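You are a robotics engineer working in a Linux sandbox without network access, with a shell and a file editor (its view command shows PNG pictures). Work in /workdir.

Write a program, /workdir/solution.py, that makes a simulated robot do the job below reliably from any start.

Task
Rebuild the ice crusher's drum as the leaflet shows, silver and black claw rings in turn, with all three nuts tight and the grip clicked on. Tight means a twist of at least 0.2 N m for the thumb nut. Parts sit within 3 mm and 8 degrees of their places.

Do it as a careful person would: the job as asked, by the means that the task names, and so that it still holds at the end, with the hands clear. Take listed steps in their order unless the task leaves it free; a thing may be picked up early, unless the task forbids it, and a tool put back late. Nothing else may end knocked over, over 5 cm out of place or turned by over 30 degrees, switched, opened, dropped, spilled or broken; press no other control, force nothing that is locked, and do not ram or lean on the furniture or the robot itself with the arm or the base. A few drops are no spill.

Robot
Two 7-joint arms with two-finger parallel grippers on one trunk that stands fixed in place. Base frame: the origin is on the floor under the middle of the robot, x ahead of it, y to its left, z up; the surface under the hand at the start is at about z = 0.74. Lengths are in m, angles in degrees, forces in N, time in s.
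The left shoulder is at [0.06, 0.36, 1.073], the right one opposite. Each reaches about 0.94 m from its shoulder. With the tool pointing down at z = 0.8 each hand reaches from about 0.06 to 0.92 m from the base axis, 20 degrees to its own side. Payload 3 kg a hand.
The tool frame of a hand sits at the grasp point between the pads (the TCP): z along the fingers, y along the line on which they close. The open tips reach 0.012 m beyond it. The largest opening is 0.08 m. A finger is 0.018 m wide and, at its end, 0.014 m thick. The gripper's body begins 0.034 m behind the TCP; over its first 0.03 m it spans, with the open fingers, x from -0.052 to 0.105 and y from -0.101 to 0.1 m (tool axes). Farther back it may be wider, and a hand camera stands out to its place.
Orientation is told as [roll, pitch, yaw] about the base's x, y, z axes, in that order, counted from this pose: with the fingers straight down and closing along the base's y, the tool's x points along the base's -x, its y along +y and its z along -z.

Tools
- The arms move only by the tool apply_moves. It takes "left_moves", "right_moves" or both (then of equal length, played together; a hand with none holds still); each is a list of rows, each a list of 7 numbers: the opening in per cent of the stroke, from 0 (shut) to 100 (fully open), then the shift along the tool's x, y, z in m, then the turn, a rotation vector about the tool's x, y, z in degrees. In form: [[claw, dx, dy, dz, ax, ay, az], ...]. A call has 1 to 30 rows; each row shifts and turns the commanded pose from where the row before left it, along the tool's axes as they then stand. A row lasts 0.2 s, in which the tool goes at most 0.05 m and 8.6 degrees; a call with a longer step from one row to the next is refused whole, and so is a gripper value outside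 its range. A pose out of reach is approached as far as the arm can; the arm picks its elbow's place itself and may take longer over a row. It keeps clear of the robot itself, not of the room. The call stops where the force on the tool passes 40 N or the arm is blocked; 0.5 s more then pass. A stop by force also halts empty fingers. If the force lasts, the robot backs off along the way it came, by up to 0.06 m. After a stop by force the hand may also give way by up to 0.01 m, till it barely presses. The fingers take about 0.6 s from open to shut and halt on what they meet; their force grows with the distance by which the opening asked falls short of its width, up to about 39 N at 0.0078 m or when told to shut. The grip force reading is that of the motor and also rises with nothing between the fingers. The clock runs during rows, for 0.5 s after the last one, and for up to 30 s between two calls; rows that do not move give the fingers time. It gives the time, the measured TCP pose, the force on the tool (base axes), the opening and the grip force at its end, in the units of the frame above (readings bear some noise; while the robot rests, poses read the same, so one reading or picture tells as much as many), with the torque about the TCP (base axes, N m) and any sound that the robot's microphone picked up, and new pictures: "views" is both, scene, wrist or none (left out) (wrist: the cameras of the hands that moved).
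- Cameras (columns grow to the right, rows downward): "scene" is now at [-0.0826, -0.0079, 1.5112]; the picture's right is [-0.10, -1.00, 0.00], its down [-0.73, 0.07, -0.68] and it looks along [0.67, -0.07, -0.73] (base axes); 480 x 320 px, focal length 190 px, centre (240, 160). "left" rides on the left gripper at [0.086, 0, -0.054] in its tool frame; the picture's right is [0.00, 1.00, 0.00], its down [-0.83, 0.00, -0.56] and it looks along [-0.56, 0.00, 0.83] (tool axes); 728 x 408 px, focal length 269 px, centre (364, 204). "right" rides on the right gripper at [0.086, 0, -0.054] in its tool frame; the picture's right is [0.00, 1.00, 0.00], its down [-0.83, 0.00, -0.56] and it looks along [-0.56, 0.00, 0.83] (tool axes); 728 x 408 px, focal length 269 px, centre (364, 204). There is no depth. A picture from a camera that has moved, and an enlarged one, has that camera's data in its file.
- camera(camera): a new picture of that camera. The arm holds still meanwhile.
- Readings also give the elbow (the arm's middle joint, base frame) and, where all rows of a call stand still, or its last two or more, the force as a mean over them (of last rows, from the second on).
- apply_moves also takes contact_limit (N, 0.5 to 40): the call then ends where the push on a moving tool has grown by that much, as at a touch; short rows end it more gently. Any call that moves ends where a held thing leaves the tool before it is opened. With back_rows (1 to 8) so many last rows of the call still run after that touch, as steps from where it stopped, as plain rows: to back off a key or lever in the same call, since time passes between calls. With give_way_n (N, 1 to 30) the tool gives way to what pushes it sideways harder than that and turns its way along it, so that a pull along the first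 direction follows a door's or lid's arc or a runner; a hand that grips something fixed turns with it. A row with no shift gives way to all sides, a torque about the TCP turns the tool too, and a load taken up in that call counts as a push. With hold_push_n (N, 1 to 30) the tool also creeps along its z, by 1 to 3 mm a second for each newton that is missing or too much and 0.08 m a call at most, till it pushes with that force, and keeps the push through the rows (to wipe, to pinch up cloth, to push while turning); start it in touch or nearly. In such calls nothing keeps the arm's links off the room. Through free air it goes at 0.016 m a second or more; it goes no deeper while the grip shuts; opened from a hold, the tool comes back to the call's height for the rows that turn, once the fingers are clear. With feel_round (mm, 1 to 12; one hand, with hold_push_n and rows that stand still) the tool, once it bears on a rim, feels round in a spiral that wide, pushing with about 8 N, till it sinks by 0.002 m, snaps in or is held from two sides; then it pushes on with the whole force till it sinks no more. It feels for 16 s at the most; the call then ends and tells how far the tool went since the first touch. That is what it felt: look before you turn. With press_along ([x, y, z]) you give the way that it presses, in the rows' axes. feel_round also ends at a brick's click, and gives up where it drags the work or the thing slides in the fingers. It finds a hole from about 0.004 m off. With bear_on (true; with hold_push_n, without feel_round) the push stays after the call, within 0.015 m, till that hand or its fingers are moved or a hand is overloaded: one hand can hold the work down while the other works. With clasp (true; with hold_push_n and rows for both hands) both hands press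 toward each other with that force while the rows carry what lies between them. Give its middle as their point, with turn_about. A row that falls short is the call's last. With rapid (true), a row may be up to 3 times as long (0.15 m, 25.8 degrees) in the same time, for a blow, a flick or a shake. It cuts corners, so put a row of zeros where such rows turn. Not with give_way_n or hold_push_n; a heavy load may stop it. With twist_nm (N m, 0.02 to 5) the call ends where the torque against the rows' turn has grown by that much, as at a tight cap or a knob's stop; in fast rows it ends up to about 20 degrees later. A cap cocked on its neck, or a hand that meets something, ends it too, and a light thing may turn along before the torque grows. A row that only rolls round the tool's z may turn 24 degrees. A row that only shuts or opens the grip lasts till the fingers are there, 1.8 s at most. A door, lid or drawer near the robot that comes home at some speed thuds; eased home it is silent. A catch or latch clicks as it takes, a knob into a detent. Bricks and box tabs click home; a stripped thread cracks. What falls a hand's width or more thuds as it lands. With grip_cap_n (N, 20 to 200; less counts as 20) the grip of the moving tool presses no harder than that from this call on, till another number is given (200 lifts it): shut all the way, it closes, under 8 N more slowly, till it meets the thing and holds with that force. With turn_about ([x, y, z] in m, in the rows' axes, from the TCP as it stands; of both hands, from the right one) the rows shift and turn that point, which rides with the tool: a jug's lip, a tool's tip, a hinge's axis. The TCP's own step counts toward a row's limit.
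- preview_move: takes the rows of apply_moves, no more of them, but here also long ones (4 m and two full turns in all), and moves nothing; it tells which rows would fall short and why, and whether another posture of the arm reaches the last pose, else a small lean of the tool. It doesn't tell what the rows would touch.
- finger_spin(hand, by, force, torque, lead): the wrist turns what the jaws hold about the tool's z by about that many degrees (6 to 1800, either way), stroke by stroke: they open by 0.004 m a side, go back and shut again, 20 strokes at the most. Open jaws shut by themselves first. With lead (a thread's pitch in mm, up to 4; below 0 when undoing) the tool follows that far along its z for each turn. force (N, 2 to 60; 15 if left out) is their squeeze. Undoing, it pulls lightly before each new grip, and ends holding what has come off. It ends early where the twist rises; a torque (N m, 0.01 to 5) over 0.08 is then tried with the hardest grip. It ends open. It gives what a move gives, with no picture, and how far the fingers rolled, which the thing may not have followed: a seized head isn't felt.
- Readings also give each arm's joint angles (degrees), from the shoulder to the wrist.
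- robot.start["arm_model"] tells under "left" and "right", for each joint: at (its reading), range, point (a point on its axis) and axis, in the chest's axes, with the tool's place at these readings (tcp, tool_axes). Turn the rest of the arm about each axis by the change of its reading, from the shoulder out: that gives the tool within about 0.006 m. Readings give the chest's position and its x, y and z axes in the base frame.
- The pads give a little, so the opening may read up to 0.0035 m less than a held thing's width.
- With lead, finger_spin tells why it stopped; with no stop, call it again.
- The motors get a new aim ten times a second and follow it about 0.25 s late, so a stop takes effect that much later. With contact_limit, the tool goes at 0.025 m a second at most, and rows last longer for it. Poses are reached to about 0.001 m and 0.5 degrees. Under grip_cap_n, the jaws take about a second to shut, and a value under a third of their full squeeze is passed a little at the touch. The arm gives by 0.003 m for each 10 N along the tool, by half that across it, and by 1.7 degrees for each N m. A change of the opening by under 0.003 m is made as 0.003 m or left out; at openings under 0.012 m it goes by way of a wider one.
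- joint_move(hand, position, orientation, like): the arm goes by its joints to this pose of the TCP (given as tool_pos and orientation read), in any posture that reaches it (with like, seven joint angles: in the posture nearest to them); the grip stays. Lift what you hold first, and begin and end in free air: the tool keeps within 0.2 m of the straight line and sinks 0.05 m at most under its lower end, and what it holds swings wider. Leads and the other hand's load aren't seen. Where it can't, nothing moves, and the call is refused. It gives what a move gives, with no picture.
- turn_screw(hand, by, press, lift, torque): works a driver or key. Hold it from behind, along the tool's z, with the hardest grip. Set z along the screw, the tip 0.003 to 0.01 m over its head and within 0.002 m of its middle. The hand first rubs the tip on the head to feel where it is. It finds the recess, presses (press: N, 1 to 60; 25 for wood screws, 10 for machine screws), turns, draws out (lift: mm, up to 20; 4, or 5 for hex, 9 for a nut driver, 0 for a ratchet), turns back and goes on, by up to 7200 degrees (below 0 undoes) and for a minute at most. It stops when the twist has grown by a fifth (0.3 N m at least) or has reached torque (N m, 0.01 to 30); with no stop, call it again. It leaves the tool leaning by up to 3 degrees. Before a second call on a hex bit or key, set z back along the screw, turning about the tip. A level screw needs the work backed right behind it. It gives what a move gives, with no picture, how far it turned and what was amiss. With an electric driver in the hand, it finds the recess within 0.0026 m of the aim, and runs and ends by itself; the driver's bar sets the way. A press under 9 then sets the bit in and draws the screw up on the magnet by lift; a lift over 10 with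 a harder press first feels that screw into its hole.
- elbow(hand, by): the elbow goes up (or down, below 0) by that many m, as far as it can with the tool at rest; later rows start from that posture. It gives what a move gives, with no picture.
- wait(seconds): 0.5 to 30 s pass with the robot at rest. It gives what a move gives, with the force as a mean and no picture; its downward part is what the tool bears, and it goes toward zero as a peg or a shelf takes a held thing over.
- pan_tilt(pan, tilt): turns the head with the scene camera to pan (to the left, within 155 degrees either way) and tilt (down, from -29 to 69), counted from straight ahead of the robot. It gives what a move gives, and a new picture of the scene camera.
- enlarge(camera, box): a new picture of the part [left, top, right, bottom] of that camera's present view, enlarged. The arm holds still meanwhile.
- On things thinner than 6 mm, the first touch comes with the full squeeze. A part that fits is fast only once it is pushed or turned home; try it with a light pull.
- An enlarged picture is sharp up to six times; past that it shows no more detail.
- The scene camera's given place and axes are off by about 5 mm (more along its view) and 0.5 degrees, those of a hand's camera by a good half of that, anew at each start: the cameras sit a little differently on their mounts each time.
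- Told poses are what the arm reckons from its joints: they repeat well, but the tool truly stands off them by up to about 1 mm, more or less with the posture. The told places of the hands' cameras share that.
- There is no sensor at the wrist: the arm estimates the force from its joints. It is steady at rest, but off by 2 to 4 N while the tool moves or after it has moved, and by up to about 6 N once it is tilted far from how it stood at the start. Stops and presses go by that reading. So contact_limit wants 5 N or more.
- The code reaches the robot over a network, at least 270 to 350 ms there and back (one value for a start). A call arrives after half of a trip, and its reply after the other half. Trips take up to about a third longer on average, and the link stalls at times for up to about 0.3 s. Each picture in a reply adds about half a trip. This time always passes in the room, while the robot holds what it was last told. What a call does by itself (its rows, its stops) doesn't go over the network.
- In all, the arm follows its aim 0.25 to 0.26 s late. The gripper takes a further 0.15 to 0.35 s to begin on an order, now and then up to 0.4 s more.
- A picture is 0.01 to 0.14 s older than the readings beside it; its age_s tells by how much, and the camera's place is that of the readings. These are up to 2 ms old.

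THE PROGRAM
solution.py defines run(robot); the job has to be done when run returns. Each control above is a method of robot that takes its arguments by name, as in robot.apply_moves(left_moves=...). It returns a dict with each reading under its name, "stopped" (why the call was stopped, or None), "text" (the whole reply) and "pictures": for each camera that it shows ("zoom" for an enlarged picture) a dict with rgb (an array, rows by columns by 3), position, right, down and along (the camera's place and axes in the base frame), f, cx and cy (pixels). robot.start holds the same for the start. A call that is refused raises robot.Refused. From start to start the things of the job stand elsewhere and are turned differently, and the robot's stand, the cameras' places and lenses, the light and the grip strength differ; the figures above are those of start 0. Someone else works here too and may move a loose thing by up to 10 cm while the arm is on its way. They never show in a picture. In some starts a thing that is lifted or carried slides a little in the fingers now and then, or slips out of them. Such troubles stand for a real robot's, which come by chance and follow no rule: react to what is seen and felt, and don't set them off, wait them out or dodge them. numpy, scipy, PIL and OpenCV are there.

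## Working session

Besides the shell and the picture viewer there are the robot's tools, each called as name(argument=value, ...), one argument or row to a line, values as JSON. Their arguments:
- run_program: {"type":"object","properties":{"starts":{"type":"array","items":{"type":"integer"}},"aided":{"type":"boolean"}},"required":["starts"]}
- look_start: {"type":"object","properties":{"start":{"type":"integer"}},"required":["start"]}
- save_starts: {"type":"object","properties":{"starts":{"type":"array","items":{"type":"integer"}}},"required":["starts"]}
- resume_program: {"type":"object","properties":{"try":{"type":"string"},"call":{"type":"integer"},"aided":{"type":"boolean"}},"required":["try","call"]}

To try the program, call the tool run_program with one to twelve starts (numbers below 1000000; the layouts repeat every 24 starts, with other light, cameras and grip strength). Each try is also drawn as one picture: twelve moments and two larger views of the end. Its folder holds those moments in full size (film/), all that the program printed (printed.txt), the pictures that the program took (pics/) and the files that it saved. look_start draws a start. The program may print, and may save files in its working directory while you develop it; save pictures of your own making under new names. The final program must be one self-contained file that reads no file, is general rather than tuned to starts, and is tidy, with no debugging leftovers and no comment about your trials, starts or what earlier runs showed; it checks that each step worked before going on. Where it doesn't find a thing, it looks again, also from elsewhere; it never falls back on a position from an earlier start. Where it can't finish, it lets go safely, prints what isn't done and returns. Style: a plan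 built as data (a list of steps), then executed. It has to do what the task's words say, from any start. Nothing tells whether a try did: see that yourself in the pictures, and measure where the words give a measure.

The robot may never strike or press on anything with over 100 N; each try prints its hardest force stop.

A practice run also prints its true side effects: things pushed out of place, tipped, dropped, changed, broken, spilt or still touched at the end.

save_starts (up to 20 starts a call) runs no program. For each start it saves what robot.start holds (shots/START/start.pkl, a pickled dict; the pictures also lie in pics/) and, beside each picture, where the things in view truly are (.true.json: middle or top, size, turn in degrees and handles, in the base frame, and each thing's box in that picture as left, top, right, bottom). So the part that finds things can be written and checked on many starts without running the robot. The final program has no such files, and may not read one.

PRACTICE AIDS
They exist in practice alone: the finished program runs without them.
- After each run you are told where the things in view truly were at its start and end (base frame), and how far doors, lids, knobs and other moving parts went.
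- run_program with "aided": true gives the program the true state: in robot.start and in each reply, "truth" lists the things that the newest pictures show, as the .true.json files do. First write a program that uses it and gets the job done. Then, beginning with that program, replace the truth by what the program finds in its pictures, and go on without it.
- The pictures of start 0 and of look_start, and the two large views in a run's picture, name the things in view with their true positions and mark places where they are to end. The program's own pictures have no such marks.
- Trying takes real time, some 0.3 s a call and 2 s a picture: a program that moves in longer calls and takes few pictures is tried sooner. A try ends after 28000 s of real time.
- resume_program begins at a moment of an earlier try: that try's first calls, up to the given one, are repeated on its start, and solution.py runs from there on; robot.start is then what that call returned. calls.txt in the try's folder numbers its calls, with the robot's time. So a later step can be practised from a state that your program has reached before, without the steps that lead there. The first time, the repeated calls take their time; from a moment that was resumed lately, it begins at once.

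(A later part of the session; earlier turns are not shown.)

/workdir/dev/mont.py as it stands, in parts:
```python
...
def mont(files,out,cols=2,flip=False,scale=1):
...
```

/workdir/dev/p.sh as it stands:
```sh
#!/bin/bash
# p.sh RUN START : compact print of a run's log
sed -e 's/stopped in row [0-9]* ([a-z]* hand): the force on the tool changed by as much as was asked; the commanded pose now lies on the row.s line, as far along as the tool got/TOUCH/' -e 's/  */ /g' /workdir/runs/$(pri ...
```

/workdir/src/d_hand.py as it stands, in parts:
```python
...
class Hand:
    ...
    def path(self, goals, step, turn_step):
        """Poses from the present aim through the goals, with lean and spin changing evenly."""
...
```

resume_program(
  try="031_start12",
  call=886,
  aided=true,
)

```text
start 12: the program ran to its end; ended at 4849 s after 430 calls; force stops 1, the hardest at 44 N; side effects: none; picture: runs/035_start12/film.png
truly, at the start (base frame, m): silver claw ring middle [0.588, 0.376, 0.759], turned 44.0 degrees; comb piece middle [0.57, -0.162, 0.759], turned 78.0 degrees; black claw ring middle [0.713, 0.287, 0.759], turned 112.0 degrees; comb piece middle [0.614, -0.231, 0.759], turned -94.0 degrees; silver claw ring middle [0.861, 0.363, 0.759], turned -124.0 degrees; comb piece middle [0.651, -0.053, 0.759], turned -135.0 degrees; black claw ring middle [0.592, 0.248, 0.759], turned -159.0 degrees; comb piece middle [0.718, -0.231, 0.759], turned -88.0 degrees; silver claw ring middle [0.82, 0.255, 0.759], turned -22.0 degrees; comb piece middle [0.822, -0.159, 0.759], turned -86.0 degrees; black claw ring middle [0.71, 0.407, 0.759], turned -79.0 degrees; comb piece middle [0.82, -0.273, 0.759], turned 34.0 degrees; top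 plate middle [0.813, -0.065, 0.757], turned 96.0 degrees; brass bush middle [0.504, -0.031, 0.751], turned -123.0 degrees; crank arm middle [0.538, 0.126, 0.75], turned 86.0 degrees; thumb nut middle [0.559, -0.01, 0.753], turned -90.0 degrees
truly, at the end (base frame, m): silver claw ring middle [0.758, 0.064, 0.801], turned -90.0 degrees; comb piece middle [0.757, 0.029, 0.801], turned -90.0 degrees; black claw ring middle [0.757, 0.064, 0.815], turned 90.0 degrees; comb piece middle [0.758, 0.029, 0.815], turned -90.0 degrees; silver claw ring middle [0.758, 0.064, 0.829], turned -153.0 degrees; comb piece middle [0.758, 0.028, 0.787], turned -89.0 degrees; black claw ring middle [0.758, 0.064, 0.787], turned -90.0 degrees; comb piece middle [0.757, 0.029, 0.843], turned -90.0 degrees; silver claw ring middle [0.758, 0.064, 0.773], turned -90.0 degrees; comb piece middle [0.757, 0.028, 0.773], turned -90.0 degrees; black claw ring middle [0.758, 0.064, 0.843], turned 150.0 degrees; comb piece middle [0.757, 0.028, 0.829], turned -90.0 degrees; top plate middle [0.758, 0.046, 0.855], turned -90.0 degrees; brass bush middle [0.757, 0.064, 0.862], turned -137.0 degrees; crank arm middle [0.759, 0.103, 0.887], turned -92.0 degrees; thumb nut middle [0.757, 0.064, 0.897], turned 24.0 degrees
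ase 0.65 [759.04  64.29 765.09  -0.03  -0.02 -90.12]
  check 0.81 [ 0.01 -0.64 -0.11 -0.15 -0.79  0.47]
   spin 3521s [757.7  64.8 903.8] [-0.01, -0.29, -0.12] fingers rolled: 1130.0 strokes: 7
   spin 3585s [757.5  63.8 905.4] [0.21, -0.33, -0.14] fingers rolled: 900.0 strokes: 6
   spin 3648s [757.6  64.  905.5] [0.08, -0.4, -0.28] fingers rolled: 900.0 strokes: 6
   spin 3710s [757.7  64.3 905.6] [-0.37, -0.17, -0.28] fingers rolled: 900.0 strokes: 6
thumb nut: it has not come tight
  base 0.71 [758.74  63.95 765.02  -0.06  -0.01 -90.08]
  check 0.80 [-0.29 -0.54 -0.46 -0.49  0.12 -0.07]
   spin 3803s [757.9  64.8 904.8] [0.18, -0.46, -0.02] fingers rolled: 1130.0 strokes: 7
   spin 3866s [758.1  64.  904.9] [-0.14, -0.45, -0.22] fingers rolled: 900.0 strokes: 6
   spin 3928s [757.9  64.4 905. ] [-0.01, -0.59, -0.29] fingers rolled: 900.0 strokes: 6
   spin 3991s [757.4  64.3 904.6] [0.09, -0.24, -0.06] fingers rolled: 900.0 strokes: 6
thumb nut: it has not come tight
  base 0.70 [758.25  63.98 765.01  -0.09  -0.   -90.02]
  check 0.84 [ 0.1  -0.28 -0.77 -0.12 -1.03 -0.1 ]
   spin 4082s [757.5  64.4 905.3] [0.01, -0.45, -0.01] fingers rolled: 1130.0 strokes: 7
   spin 4145s [758.1  63.6 904.5] [-0.07, -0.18, -0.23] fingers rolled: 900.0 strokes: 6
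   spin 4207s [758.2  64.  904.9] [0.03, -0.12, -0.11] fingers rolled: 900.0 strokes: 6
   spin 4270s [757.2  64.2 905.8] [0.11, -0.19, -0.17] fingers rolled: 900.0 strokes: 6
thumb nut: it has not come tight
  base 0.62 [758.52  63.98 764.95  -0.02   0.01 -90.08]
  check 0.75 [ 0.07  0.28 -0.48 -0.49 -1.84 -1.48]
   spin 4364s [758.2  64.2 904.1] [0.19, -0.48, -0.13] fingers rolled: 1130.0 strokes: 7
   spin 4427s [757.2  64.1 905.9] [0.02, -0.21, -0.14] fingers rolled: 900.0 strokes: 6
   spin 4490s [757.   64.5 906.4] [-0.02, -0.39, -0.19] fingers rolled: 900.0 strokes: 6
   spin 4554s [757.   63.6 905.7] [0.19, -0.14, -0.25] fingers rolled: 900.0 strokes: 6
thumb nut: it has not come tight
  base 0.66 [758.36  63.85 764.78   0.    -0.01 -90.1 ]
  check 0.80 [ 0.6  -0.12 -0.47 -0.8  -0.91 -0.06]
   spin 4648s [757.9  64.7 906.6] [0.03, -0.33, -0.23] fingers rolled: 1130.0 strokes: 7
   spin 4710s [757.6  64.5 906.8] [0.04, -0.35, -0.07] fingers rolled: 900.0 strokes: 6
   spin 4774s [757.4  64.6 906.5] [0.27, -0.27, -0.07] fingers rolled: 900.0 strokes: 6
   spin 4837s [757.2  63.7 906.5] [0.12, -0.38, -0.13] fingers rolled: 900.0 strokes: 6
thumb nut: it has not come tight
TROUBLE thumb nut failed 8 times
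```

```bash
cd /workdir && dev/p.sh 35 12 260 | head -90
```

```text
mount left [-0.92 1.27 0.33 -0.09 0.07 0.15] 0.82
mount right [ 3.12 0.8 5.49 -0.11 -0.17 0.16] 0.73
 scrutiny nut [563. -11. 751.] tilt 85 merit -1.02 -> [562. -10. 750.] tilt 90 score 0.50 ok
 scrutiny crank [538. 126. 749.] tilt 90 merit -0.07 -> [538. 126. 748.] tilt 90 score 0.51 ok
survey 1903s [758. 64. 765.5 0. 0. -90. ] 5 of 5 dark []
1937s first rod nut: left home at [619. 202. 766.] spin -30 [-2. -2.] in part [-0. 0. 14.] lean 3 skew 0 w 27 open 39 crowd 0.0 
 inspect 0.78 [618.99 201.7 751.48 0.1 0.56 5.66] 
 inhand 0.80 [ 0.31 -0.07 0.24 -0.07 -0.07 0.42] w 25.4
 base 0.74 [758.69 64.31 764.81 0.19 0.06 -90.03]
 ! l 1959s [787.7 17.9 884. ] F [-2.3 0.1 0.6] w 25.4 TOUCH
 push 10 {} [787.7 17.9 884. ] -> [787.1 17.5 880.2] [-8.3 1.5 8.9] 
 ! short l 1963s [787.1 17.5 880.2 -0.1 -3.3 -29.8] goal [787.1 17.5 873.57 -0.1 -3.2 -29.8 ] [ 15.4 63.4 19.8 49.9 -18.9 65.9 1.7] 
 on post at 101.1
 spin 2030s [787.7 17. 878.2] [0.16, -0.29, -0.12] fingers rolled: 1100.0 strokes: 7
 spin 2102s [787.8 17.3 878.2] [0.04, -0.35, -0.17] fingers rolled: 848.0 strokes: 7 stopped: the twist at the wrist rose to the torque asked for
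 spin 2130s [787.8 17.8 878.1] [-0.12, -0.23, -0.07] fingers rolled: 91.0 strokes: 3 stopped: the twist at the wrist rose to the torque asked for
 check 0.70 [-0.22 0.88 -0.56 -0.47 -0.1 -1.11]
first rod nut DONE [('crank arm', [0.538, 0.126, 0.75], 86.0)]
2136s second rod nut: right home at [ 597. -102. 766.] spin 75 [0. 0.] in part [ 0. 0. 14.] lean 0 skew 0 w 27 open 39 crowd 0.0 
 inspect 0.67 [ 596.59 -101.46 751.41 -1.2 -0.02 -1.86] 
 inhand 0.76 [ 0.04 0.39 -0.05 -0.22 -0.13 -0.68] w 26.2
 base 0.60 [760.27 63.11 765.39 -0.09 -0.08 -90.01]
 ! r 2159s [729.9 17.2 884.5] F [0. 1.7 0.2] w 26.2 TOUCH
 push 10 {} [729.9 17.2 884.5] -> [729.5 17.6 884. ] [-6.7 0.4 9.7] 
 ! short r 2162s [729.2 17.8 883.6 -0.1 0.3 74.9] goal [729.5 17.6 873.75 0.1 0.3 75. ] [ 22.9 53.9 10.6 64.1 -9.9 63. -41.2] 
 push 8 {'twist_nm': 0.4} [729.2 17.8 883.6] -> [728.9 17.9 879.1] [-4.1 -0.3 9.7] 
 ! short r 2169s [728.9 17.9 879. -0.1 0.1 75. ] goal [728.9 17.9 873.75 0. 0.1 74.9 ] [ 22.8 54.1 10.7 64.5 -9.9 62.3 -41.2] 
 on post at 99.7
 spin 2234s [728.8 17.3 875.6] [-0.02, 0.14, 0.05] fingers rolled: 1050.0 strokes: 7
 spin 2298s [728.8 17.5 872.9] [-0.08, -0.05, 0.18] fingers rolled: 900.0 strokes: 6
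 spin 2324s [729.1 16.7 873.5] [0.04, -0.01, 0.17] fingers rolled: 51.0 strokes: 2 stopped: the twist at the wrist rose to the torque asked for
 spin 2344s [729. 17. 873.1] [-0.03, 0.19, 0.22] fingers rolled: 200.0 strokes: 3
 spin 2356s [728.9 17.4 873.4] [0.1, 0.06, 0.11] fingers rolled: 1.0 strokes: 2 stopped: the twist at the wrist rose to the torque asked for
 check 0.77 [-0.3 0.36 -0.49 0.3 -0.15 1.1 ]
second rod nut DONE [('crank arm', [0.538, 0.126, 0.75], 86.0)]
2358s crank: right over at [547. 104. 757.] spin 85 [ 3. -1.] in part [-60. -7. 5.] lean 90 skew 0 w 9 open 13 crowd 0.5 
 inspect 0.57 [558.58 154.93 752.54 -94.72 1.68 84.93] 
2364s crank: right over at [548. 96. 765.] spin 85 [-2. -5.] in part [-60. -10. 5.] lean 90 skew 0 w 9 open 21 crowd 0.0 
 inspect 0.53 [557.5 154.21 752.95 -88.4 1.94 84.92] 
2373s crank: left over at [548. 93. 764.] spin -95 [13. -1.] in part [-63. -10. 5.] lean 90 skew 0 w 9 open 13 crowd 1.8 
 inspect 0.54 [556.79 162.28 752.1 -91.62 3.15 85.57] 
 inhand 0.77 [ 1.64 0.06 -0.2 2.5 -1.03 0.47] w 9.1
 inhand 0.77 [-0.26 0.3 0.6 0.32 0.87 -0.26] w 9.0
 inhand 0.50 [ 0.26 -0.7 0.15 -0.28 -0.3 1.29] w 44.6
 inhand 0.54 [ 0.29 -0.43 0.12 0. 0.6 0.75] w 22.8
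 base 0.52 [761.05 63.44 764.9 0.05 -0.15 -90.26]
 ! r 2445s [760.1 64.2 916.3] F [-0.7 2.5 2.7] w 22.7 TOUCH
 push 10 {} [760.1 64.2 916.3] -> [760.1 64.2 916.3] [-4.1 2.3 9.3] 
 ! r 2449s [759.9 63.9 914.5] F [-4.8 2.7 -0.2] w 22.7 TOUCH
 push 8 {'twist_nm': 0.4} [759.9 63.9 914.5] -> [759.9 63.8 903.4] [-5.9 1.8 6.9] 
 ! r 2455s [759.9 63.4 903.3] F [-4.3 0.5 3.3] w 22.7 TOUCH
 ! r 2459s [759. 63.1 887.1] F [-0.2 3.1 3.2] w 22.7 the right tool went since the first touch: [-0.0009, -0.0002, -0.016] stopped in row 8 (right hand): it sank and bears again, or is held from two sides; the commanded pose is now the measured one
 push 10 {'feel_round': 2} [759.9 63.4 903.3] -> [759. 63.1 887.1] [-0.2 3.1 3.2] the right tool went since the first touch: [-0.0009, -0.0002, -0.016] stopped in row 8 (right hand): it sank and bears again, or is held from two sides; the commanded pose is now
 on post at 107.7
 check 0.68 [ 0.16 0.14 -0. 0.5 -1.6 -0.88]
crank DONE [('crank arm', [0.76, 0.104, 0.887], -91.0)]
2463s thumb nut: right aside at [561. -10. 763.] spin 0 [-0. 0.] in part [ 0. 10. 6.] lean 90 skew 0 w 27 open 39 crowd 1.5 
 inspect 0.85 [554.42 -10.71 753.17 89.05 5.89 89.26] 
 ! r 2476s [560.8 -10.7 764.3] F [ 0.3 -0.6 1. ] w 38.8 TOUCH
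 inhand 0.75 [ 1.48 0.44 0.62 1.24 -0.06 -0.12] w 25.1
 ! r 2494s [593.7 -91. 771.6] F [2.2 0.4 3.6] w 25.1 TOUCH
2497s set down nut [593.78 -92.33 764. 180. 0. -0. ] tool [593.3 -48.5 813.9 -0.2 44.8 89.9]
2497s thumb nut: right aside at [594. -92. 766.] spin 75 [ 0. -0.] in part [-0. 0. -2.] lean 180 skew 0 w 27 open 39 crowd 0.0 
 inspect 0.69 [595.73 -94.11 763.41 178.74 -0.08 -0.27] 
 inhand 0.76 [-0.39 -0.64 -0.03 -0.59 -0.85 -0.17] w 26.2
 ! r 2520s [ 594.1 -100.3 765.8] F [0.5 2.9 0.9] w 26.2 TOUCH
2522s set down nut [594.57 -99.4 764. 180. 0. 0. ] tool [ 593.8 -100.2 826.5 -0.2 0. 59.7]
2522s thumb nut: right aside at [595. -99. 766.] spin 75 [ 0. -0.] in part [-0. 0. -2.] lean 180 skew 0 w 27 open 39 crowd 0.0 
 inspect 0.76 [ 596.46 -100. 763.29 179.42 0.03 2.42] 
 inhand 0.79 [-0.1 -0.28 -0.33 -0.8 -0.32 -1.66] w 25.4
 ! r 2542s [ 593.5 -100.5 765.9] F [1. 1.5 2. ] w 25.4 TOUCH
2545s set down nut [593.92 -99.71 764. 180. 0. 0. ] tool [ 593.4 -101. 825.8 0. 0.2 59.9]
2545s thumb nut: right over at [ 594. -100. 766.] spin 75 [ 0. -0.] in part [-0. 0. -2.] lean 180 skew 0 w 27 open 39 crowd 0.0 
 inspect 0.73 [ 595.68 -100.52 763.21 179.44 0.04 -0.4 ] 
 inhand 0.82 [ 0.15 0.13 -0.15 -0.32 -0.43 1.06] w 26.2
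 inhand 0.79 [-0.06 -0.04 0.05 -0.13 -0.07 0.66] w 26.2
 inhand 0.75 [-0.35 -0.12 0.64 -0.56 0.32 0.72] w 45.1
 inhand 0.82 [-0.51 0.12 0.45 -0.07 0.22 -1.09] w 26.3
 base 0.82 [759.08 65.68 765.54 -0.2 0.28 -89.93]
 on post at 126.1
 spin 2678s [757.4 64.6 902. ] [-0.21, -0.39, 0.02] fingers rolled: 1070.0 strokes: 7
 spin 2742s [758.1 63.9 905.3] [0.02, -0.46, 0.12] fingers rolled: 900.0 strokes: 6
 spin 2804s [758.2 64.4 905.2] [0.16, -0.44, -0.18] fingers rolled: 900.0 strokes: 6
 spin 2867s [758.8 64.4 905.8] [0.17, -0.47, -0.08] fingers rolled: 900.0 strokes: 6
thumb nut: it has not come tight
 base 0.39 [759.92 64.84 765.5 0.09 -0.03 -89.89]
 check 0.75 [ 0.57 -0.59 -0.96 0.06 -0.76 -1.09]
 spin 2958s [758.8 64.2 905.8] [0.1, -0.6, -0.14] fingers rolled: 1130.0 strokes: 7
 spin 3021s [758.4 64.1 905.5] [-0.03, -0.32, -0.01] fingers rolled: 900.0 strokes: 6
 spin 3083s [758.4 64.7 905.5] [0.08, -0.41, -0.01] fingers rolled: 900.0 strokes: 6
```

```bash
cd /workdir; for f in runs/0[12]*_start*/printed.txt runs/030*/printed.txt; do grep -a -A14 -E "(thumb|rod) nut: (left|right) (over|aside)" $f | grep -a -E "nut: |on post|set down|spin " | cut -c1-150 | sed "s|^|$(basename $(dirname $f)) |"; done | head -80
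```

```text
025_start1 58s first rod nut: right aside at [ 553. -146.  763.] spin -2 [0. 0.] in part [ 0. 10.  6.] lean 90 skew 0 w 27 open 39 crowd 1.5
025_start1 116s set down nut [602.54 -69.2  752.     0.     0.    -0.  ] tool [602.8 -28.1 814.7   0.   44.9  89.8]
025_start1 116s first rod nut: right home at [603. -69. 766.] spin 75 [ 0. -0.] in part [ 0.  0. 14.] lean 0 skew 0 w 27 open 39 crowd 0.0
025_start1 145s set down nut [600.99 -77.43 752.    -0.     0.     0.  ] tool [601.2 -77.7 825.5   0.2  -0.2  59.9]
026_start5 1133s thumb nut: right aside at [ 778. -285.  761.] spin 80 [-0.  7.] in part [ 1.  5. 14.] lean 30 skew 0 w 27 open 34 crowd 0.4
026_start5 thumb nut: the fingers did not get hold of the nut
026_start5 1195s thumb nut: NO CHOICE
026_start5 thumb nut: there is no way to take the nut
026_start5 1276s thumb nut: right aside at [ 774. -281.  759.] spin 101 [-29. -14.] in part [-2.  8. 11.] lean 60 skew 0 w 27 open 31 crowd 6.9
026_start5 thumb nut: the fingers did not get hold of the nut
026_start5 1381s thumb nut: NO CHOICE
026_start5 thumb nut: there is no way to take the nut
026_start5 1464s thumb nut: NO CHOICE
026_start5 thumb nut: there is no way to take the nut
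026_start5 1547s thumb nut: right aside at [ 775. -281.  759.] spin 101 [-29. -13.] in part [-2.  8. 11.] lean 60 skew 0 w 27 open 31 crowd 6.7
026_start5 thumb nut: the fingers did not get hold of the nut
028_start2 1261s first rod nut: right aside at [716. -46. 767.] spin 75 [15. -4.] in part [-1. -2. 15.] lean 15 skew 0 w 27 open 39 crowd 0.0 
028_start2 1317s set down nut [572.99 -83.82 752.     0.     0.     0.  ] tool [ 572.  -103.7  824.6   -0.1  -14.9   89.9]
028_start2 1317s first rod nut: right home at [573. -84. 766.] spin 75 [-0.  0.] in part [ 0.  0. 14.] lean 0 skew 0 w 27 open 39 crowd 0.0 
028_start2   on post at 97.2
028_start4 1868s thumb nut: right aside at [621. -33. 767.] spin 15 [  4. -14.] in part [-2. -1. 15.] lean 15 skew 0 w 27 open 39 crowd 0.0 
028_start4 1924s set down nut [ 542.53 -115.41  752.     -0.      0.      0.  ] tool [ 525.7 -124.2  824.8   -0.3  -15.1   30. ]
028_start4 1924s thumb nut: right home at [ 543. -115.  766.] spin 75 [-0.  0.] in part [ 0.  0. 14.] lean 0 skew 0 w 27 open 39 crowd 0.0 
028_start4   on post at 132.7
028_start4    spin 2010s [707.7 -35.8 908.2] [-0.24, 0.1, -0.16] fingers rolled: 1060.0 strokes: 7
028_start4    spin 2072s [707.5 -35.3 906.3] [-0.22, 0.08, -0.14] fingers rolled: 900.0 strokes: 6
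028_start4    spin 2097s [707.7 -36.  906.2] [-0.01, 0.03, -0.16] fingers rolled: 135.0 strokes: 3 stopped: the twist at the wrist rose to the torque asked for
028_start4    spin 2118s [708.1 -36.3 906. ] [-0.04, 0.13, 0.03] fingers rolled: 200.0 strokes: 2
028_start8 1494s first rod nut: right aside at [ 677. -167.  773.] spin 90 [30. -0.] in part [ 0.  2. 15.] lean 15 skew 0 w 27 open 39 crowd 3.5 
028_start8 1532s first rod nut: right aside at [ 677. -168.  773.] spin 90 [25. -0.] in part [ 0.  2. 15.] lean 15 skew 0 w 27 open 39 crowd 6.9 
028_start8 1536s first rod nut: NO CHOICE
028_start8 first rod nut: there is no way to get at the nut
028_start8 1587s first rod nut: right aside at [ 676. -168.  773.] spin 90 [30. -0.] in part [ 0.  2. 15.] lean 15 skew 0 w 27 open 39 crowd 6.1 
028_start8 1625s first rod nut: NO CHOICE
028_start8 first rod nut: there is no way to get at the nut
028_start8 1678s first rod nut: right aside at [ 676. -168.  773.] spin 89 [30. -1.] in part [ 0.  2. 15.] lean 15 skew 0 w 27 open 39 crowd 5.4 
028_start8 1738s set down nut [ 553.87 -189.49  752.      0.      0.     -0.  ] tool [ 554.1 -171.3  824.7    0.1   14.9   89.8]
028_start8 1738s first rod nut: right home at [ 554. -189.  766.] spin 60 [-0. -0.] in part [ 0.  0. 14.] lean 0 skew 0 w 27 open 39 crowd 0.0 
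028_start8   on post at 94.5
028_start8    spin 1826s [ 737.5 -131.6  874. ] [0.16, -0.11, -0.08] fingers rolled: 1060.0 strokes: 7
028_start8    spin 1889s [ 738.  -131.6  873.7] [-0.11, -0.22, -0.06] fingers rolled: 900.0 strokes: 6
028_start8    spin 1952s [ 737.1 -132.7  874.2] [0.1, -0.01, -0.16] fingers rolled: 900.0 strokes: 6
028_start8    spin 2015s [ 738.  -131.9  873.7] [0.02, -0.08, -0.09] fingers rolled: 900.0 strokes: 6
029_start1 1549s thumb nut: right aside at [ 553. -147.  762.] spin -3 [0. 0.] in part [0. 8. 6.] lean 90 skew 0 w 27 open 39 crowd 1.9 
029_start1 1577s set down nut [ 629.13 -148.37  752.     -0.     -0.     -0.  ] tool [ 664.1 -169.2  814.2    0.1   44.9  -29.9]
029_start1 1584s thumb nut: left home at [ 629. -148.  766.] spin -90 [-0. -0.] in part [ 0.  0. 14.] lean 0 skew 0 w 27 open 39 crowd 0.0 
029_start1   on post at 132.4
029_start1    spin 1674s [757.4  13.5 908.7] [-0.04, -0.03, 0.08] fingers rolled: 1040.0 strokes: 7
029_start1    spin 1738s [756.9  14.6 906.6] [-0.13, -0.03, 0.02] fingers rolled: 900.0 strokes: 6
029_start1    spin 1772s [757.3  13.5 905.4] [-0.09, 0.13, 0.11] fingers rolled: 184.0 strokes: 4 stopped: the twist at the wrist rose to the torque asked for
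029_start1    spin 1787s [757.3  13.5 905.4] [0.06, 0.12, 0.1] fingers rolled: 17.0 strokes: 2 stopped: the twist at the wrist rose to the torque asked for
030_start29 1466s thumb nut: right aside at [ 769. -283.  761.] spin 93 [-15.  -1.] in part [ 0.  7. 13.] lean 45 skew 0 w 27 open 39 crowd 1.4 
030_start29 thumb nut: the hand was stopped on its way: stopped in row 7 (right hand): the held thing left the tool; the commanded pose is now the measured one
030_start29 1565s thumb nut: right home at [549. -98. 766.] spin 75 [0. 0.] in part [ 0.  0. 14.] lean 0 skew 0 w 27 open 39 crowd 0.0 
030_start30 1370s thumb nut: right aside at [ 508. -132.  762.] spin 160 [  6. -15.] in part [ 1.  5. 14.] lean 30 skew 0 w 27 open 39 crowd 1.3 
030_start30 1378s thumb nut: right home at [ 504. -131.  760.] spin 165 [ -0. -42.] in part [ 0.  0. 16.] lean 0 skew 0 w 27 open 39 crowd 1.4 
030_start30   on post at 132.7
030_start30    spin 1476s [707.8 -36.1 912.6] [-0.07, 0.18, 0.05] fingers rolled: 1080.0 strokes: 7
030_start30    spin 1540s [707.8 -36.2 910.4] [-0.23, 0.26, 0.04] fingers rolled: 890.0 strokes: 6
030_start30    spin 1566s [708.3 -36.4 909.9] [-0.36, -0.09, 0.02] fingers rolled: 135.0 strokes: 3 stopped: the twist at the wrist rose to the torque asked for
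030_start30    spin 1587s [708.6 -36.6 909.5] [-0.11, 0.06, -0.02] fingers rolled: 200.0 strokes: 2
```

```bash
cd /workdir && for f in runs/02[6-9]*_start*/printed.txt runs/030*/printed.txt; do echo -n "$(basename $(dirname $f)) "; grep -a -A25 -E "nut: (left|right) home" $f | grep -a -E "on post" | awk '{printf "%s ", $4}'; echo; done; ls runs/035_start12 | head -70; grep -a "thumb nut" -c runs/031_start1*/printed.txt
```

```text
026_start1 101.0 100.8 111.1 
026_start2 100.2 101.0 108.1 132.1 125.6 
026_start3 
026_start5 100.0 100.9 107.0 
026_start8 100.9 100.4 108.7 132.1 118.3 
026_start9 
027_start1 
027_start10 
027_start2 
027_start3 85.9 86.7 
027_start6 86.7 
027_start7 
028_start2 97.2 100.3 
028_start4 101.3 101.1 108.9 132.7 118.7 
028_start5 
028_start6 94.0 
028_start7 
028_start8 94.5 100.6 107.9 132.0 
029_start0 100.9 100.9 108.4 132.4 119.0 
029_start1 99.7 99.4 108.3 132.4 118.4 
029_start10 100.6 99.8 111.4 132.3 121.1 
029_start11 101.2 100.7 108.0 132.6 118.4 
029_start3 100.4 99.0 107.9 130.8 
029_start9 100.8 100.5 131.3 117.8 
030_start26 101.7 100.9 108.8 132.4 118.4 
030_start28 100.5 100.5 107.3 132.6 
030_start29 101.2 100.4 107.9 131.3 
030_start30 102.0 101.2 108.1 132.7 124.3 
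030_start31 100.6 100.3 131.2 117.7 
030_start32 101.1 100.8 132.5 
calls.txt
d001_pads.jpg
d002_pads.jpg
d003_views.pkl
d004_close.pkl
d005_scrut.jpg
d006_views.pkl
d007_close.pkl
d008_scrut.jpg
d009_map.jpg
d010_inspect.jpg
d011_inhand.jpg
d012_base.jpg
d013_check.jpg
d014_inspect.jpg
d015_inhand.jpg
d016_base.jpg
d017_check.jpg
d018_inspect.jpg
d019_inspect.jpg
d020_inspect.jpg
d021_inhand.jpg
d022_inhand.jpg
d023_inhand.jpg
d024_inhand.jpg
d025_base.jpg
d026_check.jpg
d027_inspect.jpg
d028_inhand.jpg
d029_inspect.jpg
d030_inhand.jpg
d031_inspect.jpg
d032_inhand.jpg
d033_inspect.jpg
d034_inhand.jpg
d035_inhand.jpg
d036_inhand.jpg
d037_inhand.jpg
d038_base.jpg
d039_base.jpg
d040_check.jpg
d041_base.jpg
d042_check.jpg
d043_base.jpg
d044_check.jpg
d045_base.jpg
d046_check.jpg
d047_base.jpg
d048_check.jpg
d049_base.jpg
d050_check.jpg
d051_base.jpg
d052_check.jpg
film
film.png
pics
printed.txt
solution.py
state_15.pkl
state_16.pkl
state_17.pkl
state_17_t1.pkl
state_17_t2.pkl
state_17_t3.pkl
state_17_t4.pkl
state_17_t5.pkl
state_17_t6.pkl
state_17_t7.pkl
runs/031_start12/printed.txt:1
runs/031_start13/printed.txt:0
runs/031_start14/printed.txt:0
runs/031_start15/printed.txt:0
runs/031_start16/printed.txt:0
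runs/031_start17/printed.txt:0
```

```bash
cd /workdir && cat dev/mont.py; cat dev/dbg.py | head -40; ls runs/035_start12/pics | head -50 | tr '\n' ' '; cat dev/picof.py
```

```text
import cv2,numpy as np,sys
def mont(files,out,cols=2,flip=False,scale=1):
    ims=[cv2.imread(f) if isinstance(f,str) else f for f in files]
    H=max(i.shape[0] for i in ims); W=max(i.shape[1] for i in ims)
    o=[]
    for i in ims:
        if flip: i=i[::-1,::-1]
        c=np.zeros((H,W,3),np.uint8); c[:i.shape[0],:i.shape[1]]=i; o.append(c)
    while len(o)%cols: o.append(np.zeros((H,W,3),np.uint8))
    m=np.vstack([np.hstack(o[i:i+cols]) for i in range(0,len(o),cols)])
    if scale!=1: m=cv2.resize(m,None,fx=scale,fy=scale,interpolation=cv2.INTER_AREA if scale<1 else cv2.INTER_CUBIC)
    cv2.imwrite(out,m)
if __name__=='__main__':
    a=sys.argv[1:]; flip='-f' in a; a=[x for x in a if x!='-f']
    cols=2; scale=1
    for x in list(a):
        if x.startswith('-c'): cols=int(x[2:]); a.remove(x)
        if x.startswith('-s'): scale=float(x[2:]); a.remove(x)
    mont(a,'/workdir/dev/m.png',cols,flip,scale)

import pickle, time
np.set_printoptions(precision=2, suppress=True, linewidth=170)
def show(T): return np.r_[T[:3,3]*1000, Rotation.from_matrix(T[:3,:3]).as_euler('xyz',degrees=True)]
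def overlay(view, items, up=1, blocks=()):
    im=cv2.resize(view.rgb[:,:,::-1],None,fx=up,fy=up,interpolation=cv2.INTER_CUBIC)
    for shape,T in items:
        e=Edges(shape,T,view,0.0004,blocks,most=600); m=e.misses(T)[0]
        for p,k in zip(e.pixels,m):
            cv2.circle(im,tuple(np.round(((p+0.5)*up-0.5)*16).astype(int)),12,(0,255,0) if abs(k)<max(1,0.00022*e.scale) else (0,0,255),-1,cv2.LINE_AA,4)
    return im
_n=[0]
def snap(name, view, items=(), blocks=()):
    _n[0]+=1; cv2.imwrite('d%03d_%s.jpg'%(_n[0],name), overlay(view, items, 1, blocks))
def extra(r):
    return [l for l in r['text'].split('\n') if not l.startswith(('stops so far','left_','right_','chest','head','time_s','left joints','right joints'))]
def state(h, tag=''):
    print(tag, h.reply['time_s'], show(h.pose@DOWN), 'F', h.force, 'T', h.reply[h.side+'_torque'], 'w %.1f'%(h.width*1000), h.reply[h.side+'_finger_force'], extra(h.reply))
def corners(shape,T,pad=0.004):
    lo,hi=shape.low-pad,shape.high+pad
    return put(T,[[x,y,z] for x in (lo[0],hi[0]) for y in (lo[1],hi[1]) for z in (lo[2],hi[2])])
def calib_pads(h):
    h.jaws(0.048); P=pads_shape(h.width); v=h.look(put(h.pose,[[0,-.045,0.02],[0,.045,-0.015]])); v.blocks=h.fingers(FINGER_STEM,v.tool)
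    T=v.tool@PADS_IN_TOOL; best=None
    for d in [(0,0,0)]+[(x,y,z) for x in(-3,3) for y in(-3,3) for z in(-3,3)]:
        f=Fit(P,nudged(T,np.r_[np.array(d)*MM,0,0,0]),[v],spread(4,0.3),prior=T,most=200)
        if best is None or f.score>best.score: best=f
    h.mount=inv(v.told)@T@inv(best.pose)@v.told
    print('mount',h.side,show(h.mount),best.score); snap('pads',v,[(P,best.pose)])
1002_zoom.json 1002_zoom.png 1005_left.json 1005_left.png 1007_left.json 1007_left.png 1009_left.json 1009_left.png 1011_left.json 1011_left.png 1017_left.json 1017_left.png 1019_left.json 1019_left.png 1021_left.json 1021_left.png 1024_left.json 1024_left.png 1028_right.json 1028_right.png 1031_right.json 1031_right.png 1033_right.json 1033_right.png 1035_right.json 1035_right.png 1040_right.json 1040_right.png 1042_right.json 1042_right.png 1044_right.json 1044_right.png 1046_right.json 1046_right.png 1051_zoom.json 1051_zoom.png 1054_zoom.json 1054_zoom.png 1058_zoom.json 1058_zoom.png 1063_zoom.json 1063_zoom.png 1069_zoom.json 1069_zoom.png 1070_zoom.json 1070_zoom.png 1080_zoom.json 1080_zoom.png 1081_scene.json 1081_scene.png import glob,json,numpy as np
from PIL import Image
def zooms(run):
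    calls=[int(l.split()[0]) for l in open(run+'/calls.txt') if l[0].isdigit() and l.split()[3]=='enlarge']
    fs=sorted(glob.glob(run+'/pics/*_zoom.json'),key=lambda f:int(f.split('/')[-1].split('_')[0]))
    return dict(zip(calls,fs)),len(calls),len(fs)
def pic(f):
    d=json.load(open(f)); d['rgb']=np.array(Image.open(f[:-4]+'png').convert('RGB')); return d
```

```bash
cd /workdir/runs/035_start12 && python3 ../../dev/mont.py d010_inspect.jpg d014_inspect.jpg d029_inspect.jpg d037_inhand.jpg d013_check.jpg d040_check.jpg -c2 && cp ../../dev/m.png /tmp/m1.png; cd ../..; python3 -c "
import cv2; im=cv2.imread('dev/leaf.png'); print(im.shape)"
```

```text
(1152, 1728, 3)
```

View /tmp/m1.png

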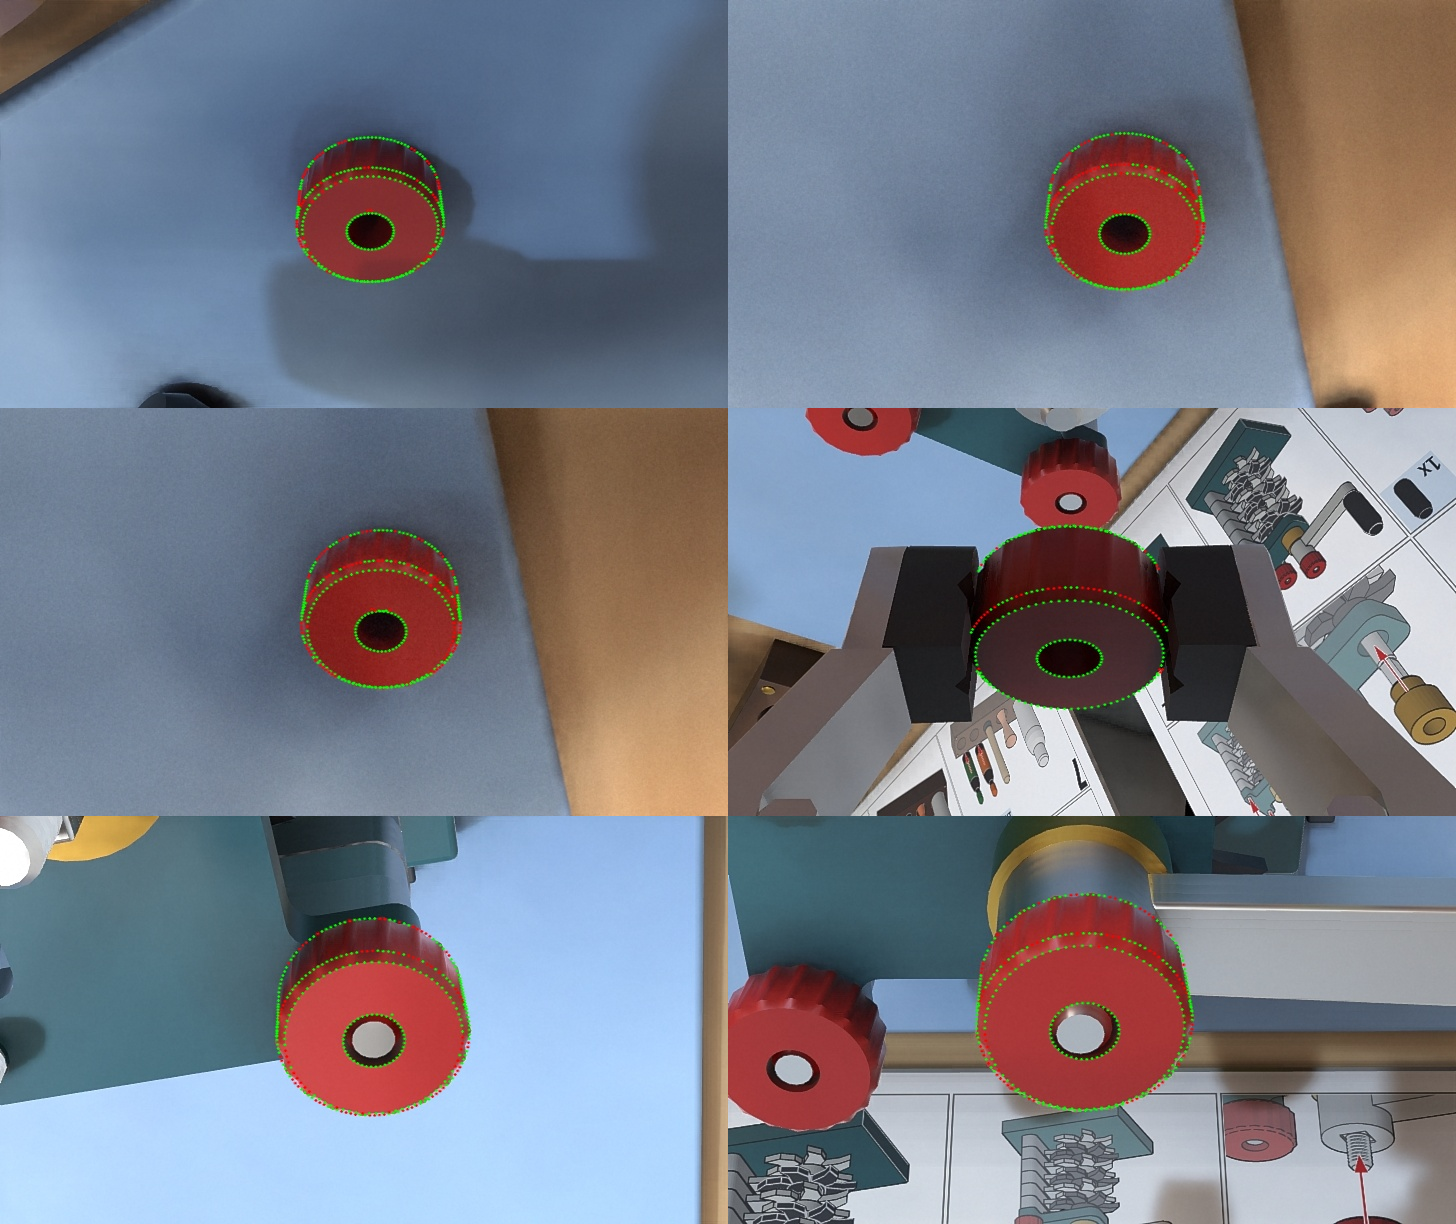

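```bash
cd /workdir && python3 - <<'EOF'
import sys; sys.path.insert(0,'dev')
from picof import *
import cv2,glob
from mont import mont
fs=sorted(glob.glob('runs/035_start12/pics/*_zoom.png'),key=lambda f:int(f.split('/')[-1].split('_')[0]))
ds=sorted(glob.glob('runs/035_start12/d0*.jpg'))
raw=[cv2.imread(f) for f in fs]
def match(d):
    im=cv2.imread(d); return min(range(len(fs)),key=lambda i:np.abs(raw[i].astype(int)-im).mean() if raw[i].shape==im.shape else 1e9)
out=[]
for n in (11,15,27,28,32,37,13,17,40):
    d=[x for x in ds if '/d%03d'%n in x][0]; i=match(d); im=raw[i]
    red=(im[...,2].astype(int)-im[...,1]>25)&(im[...,2].astype(int)-im[...,0]>8)&(im[...,1]<110)
    n_,lab,st,c=cv2.connectedComponentsWithStats(red.astype(np.uint8)); k=1+np.argmax(st[1:,4]/(1+np.hypot(c[1:,0]-364,c[1:,1]-204)/100)); cx,cy=int(st[k,0]+st[k,2]/2),int(st[k,1]+st[k,3]/2)
    cy=np.clip(cy,125,408-125); cx=np.clip(cx,125,728-125)
    crop=im[cy-125:cy+125,cx-125:cx+125]; crop=(255*(crop/255)**0.65).astype(np.uint8)
    crop=cv2.resize(crop,None,fx=2,fy=2,interpolation=cv2.INTER_CUBIC); cv2.putText(crop,str(n),(5,25),0,1,(0,255,0),2); out.append(crop)
mont(out,'/tmp/m1.png',3)
EOF
```

```text
(no output)
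```

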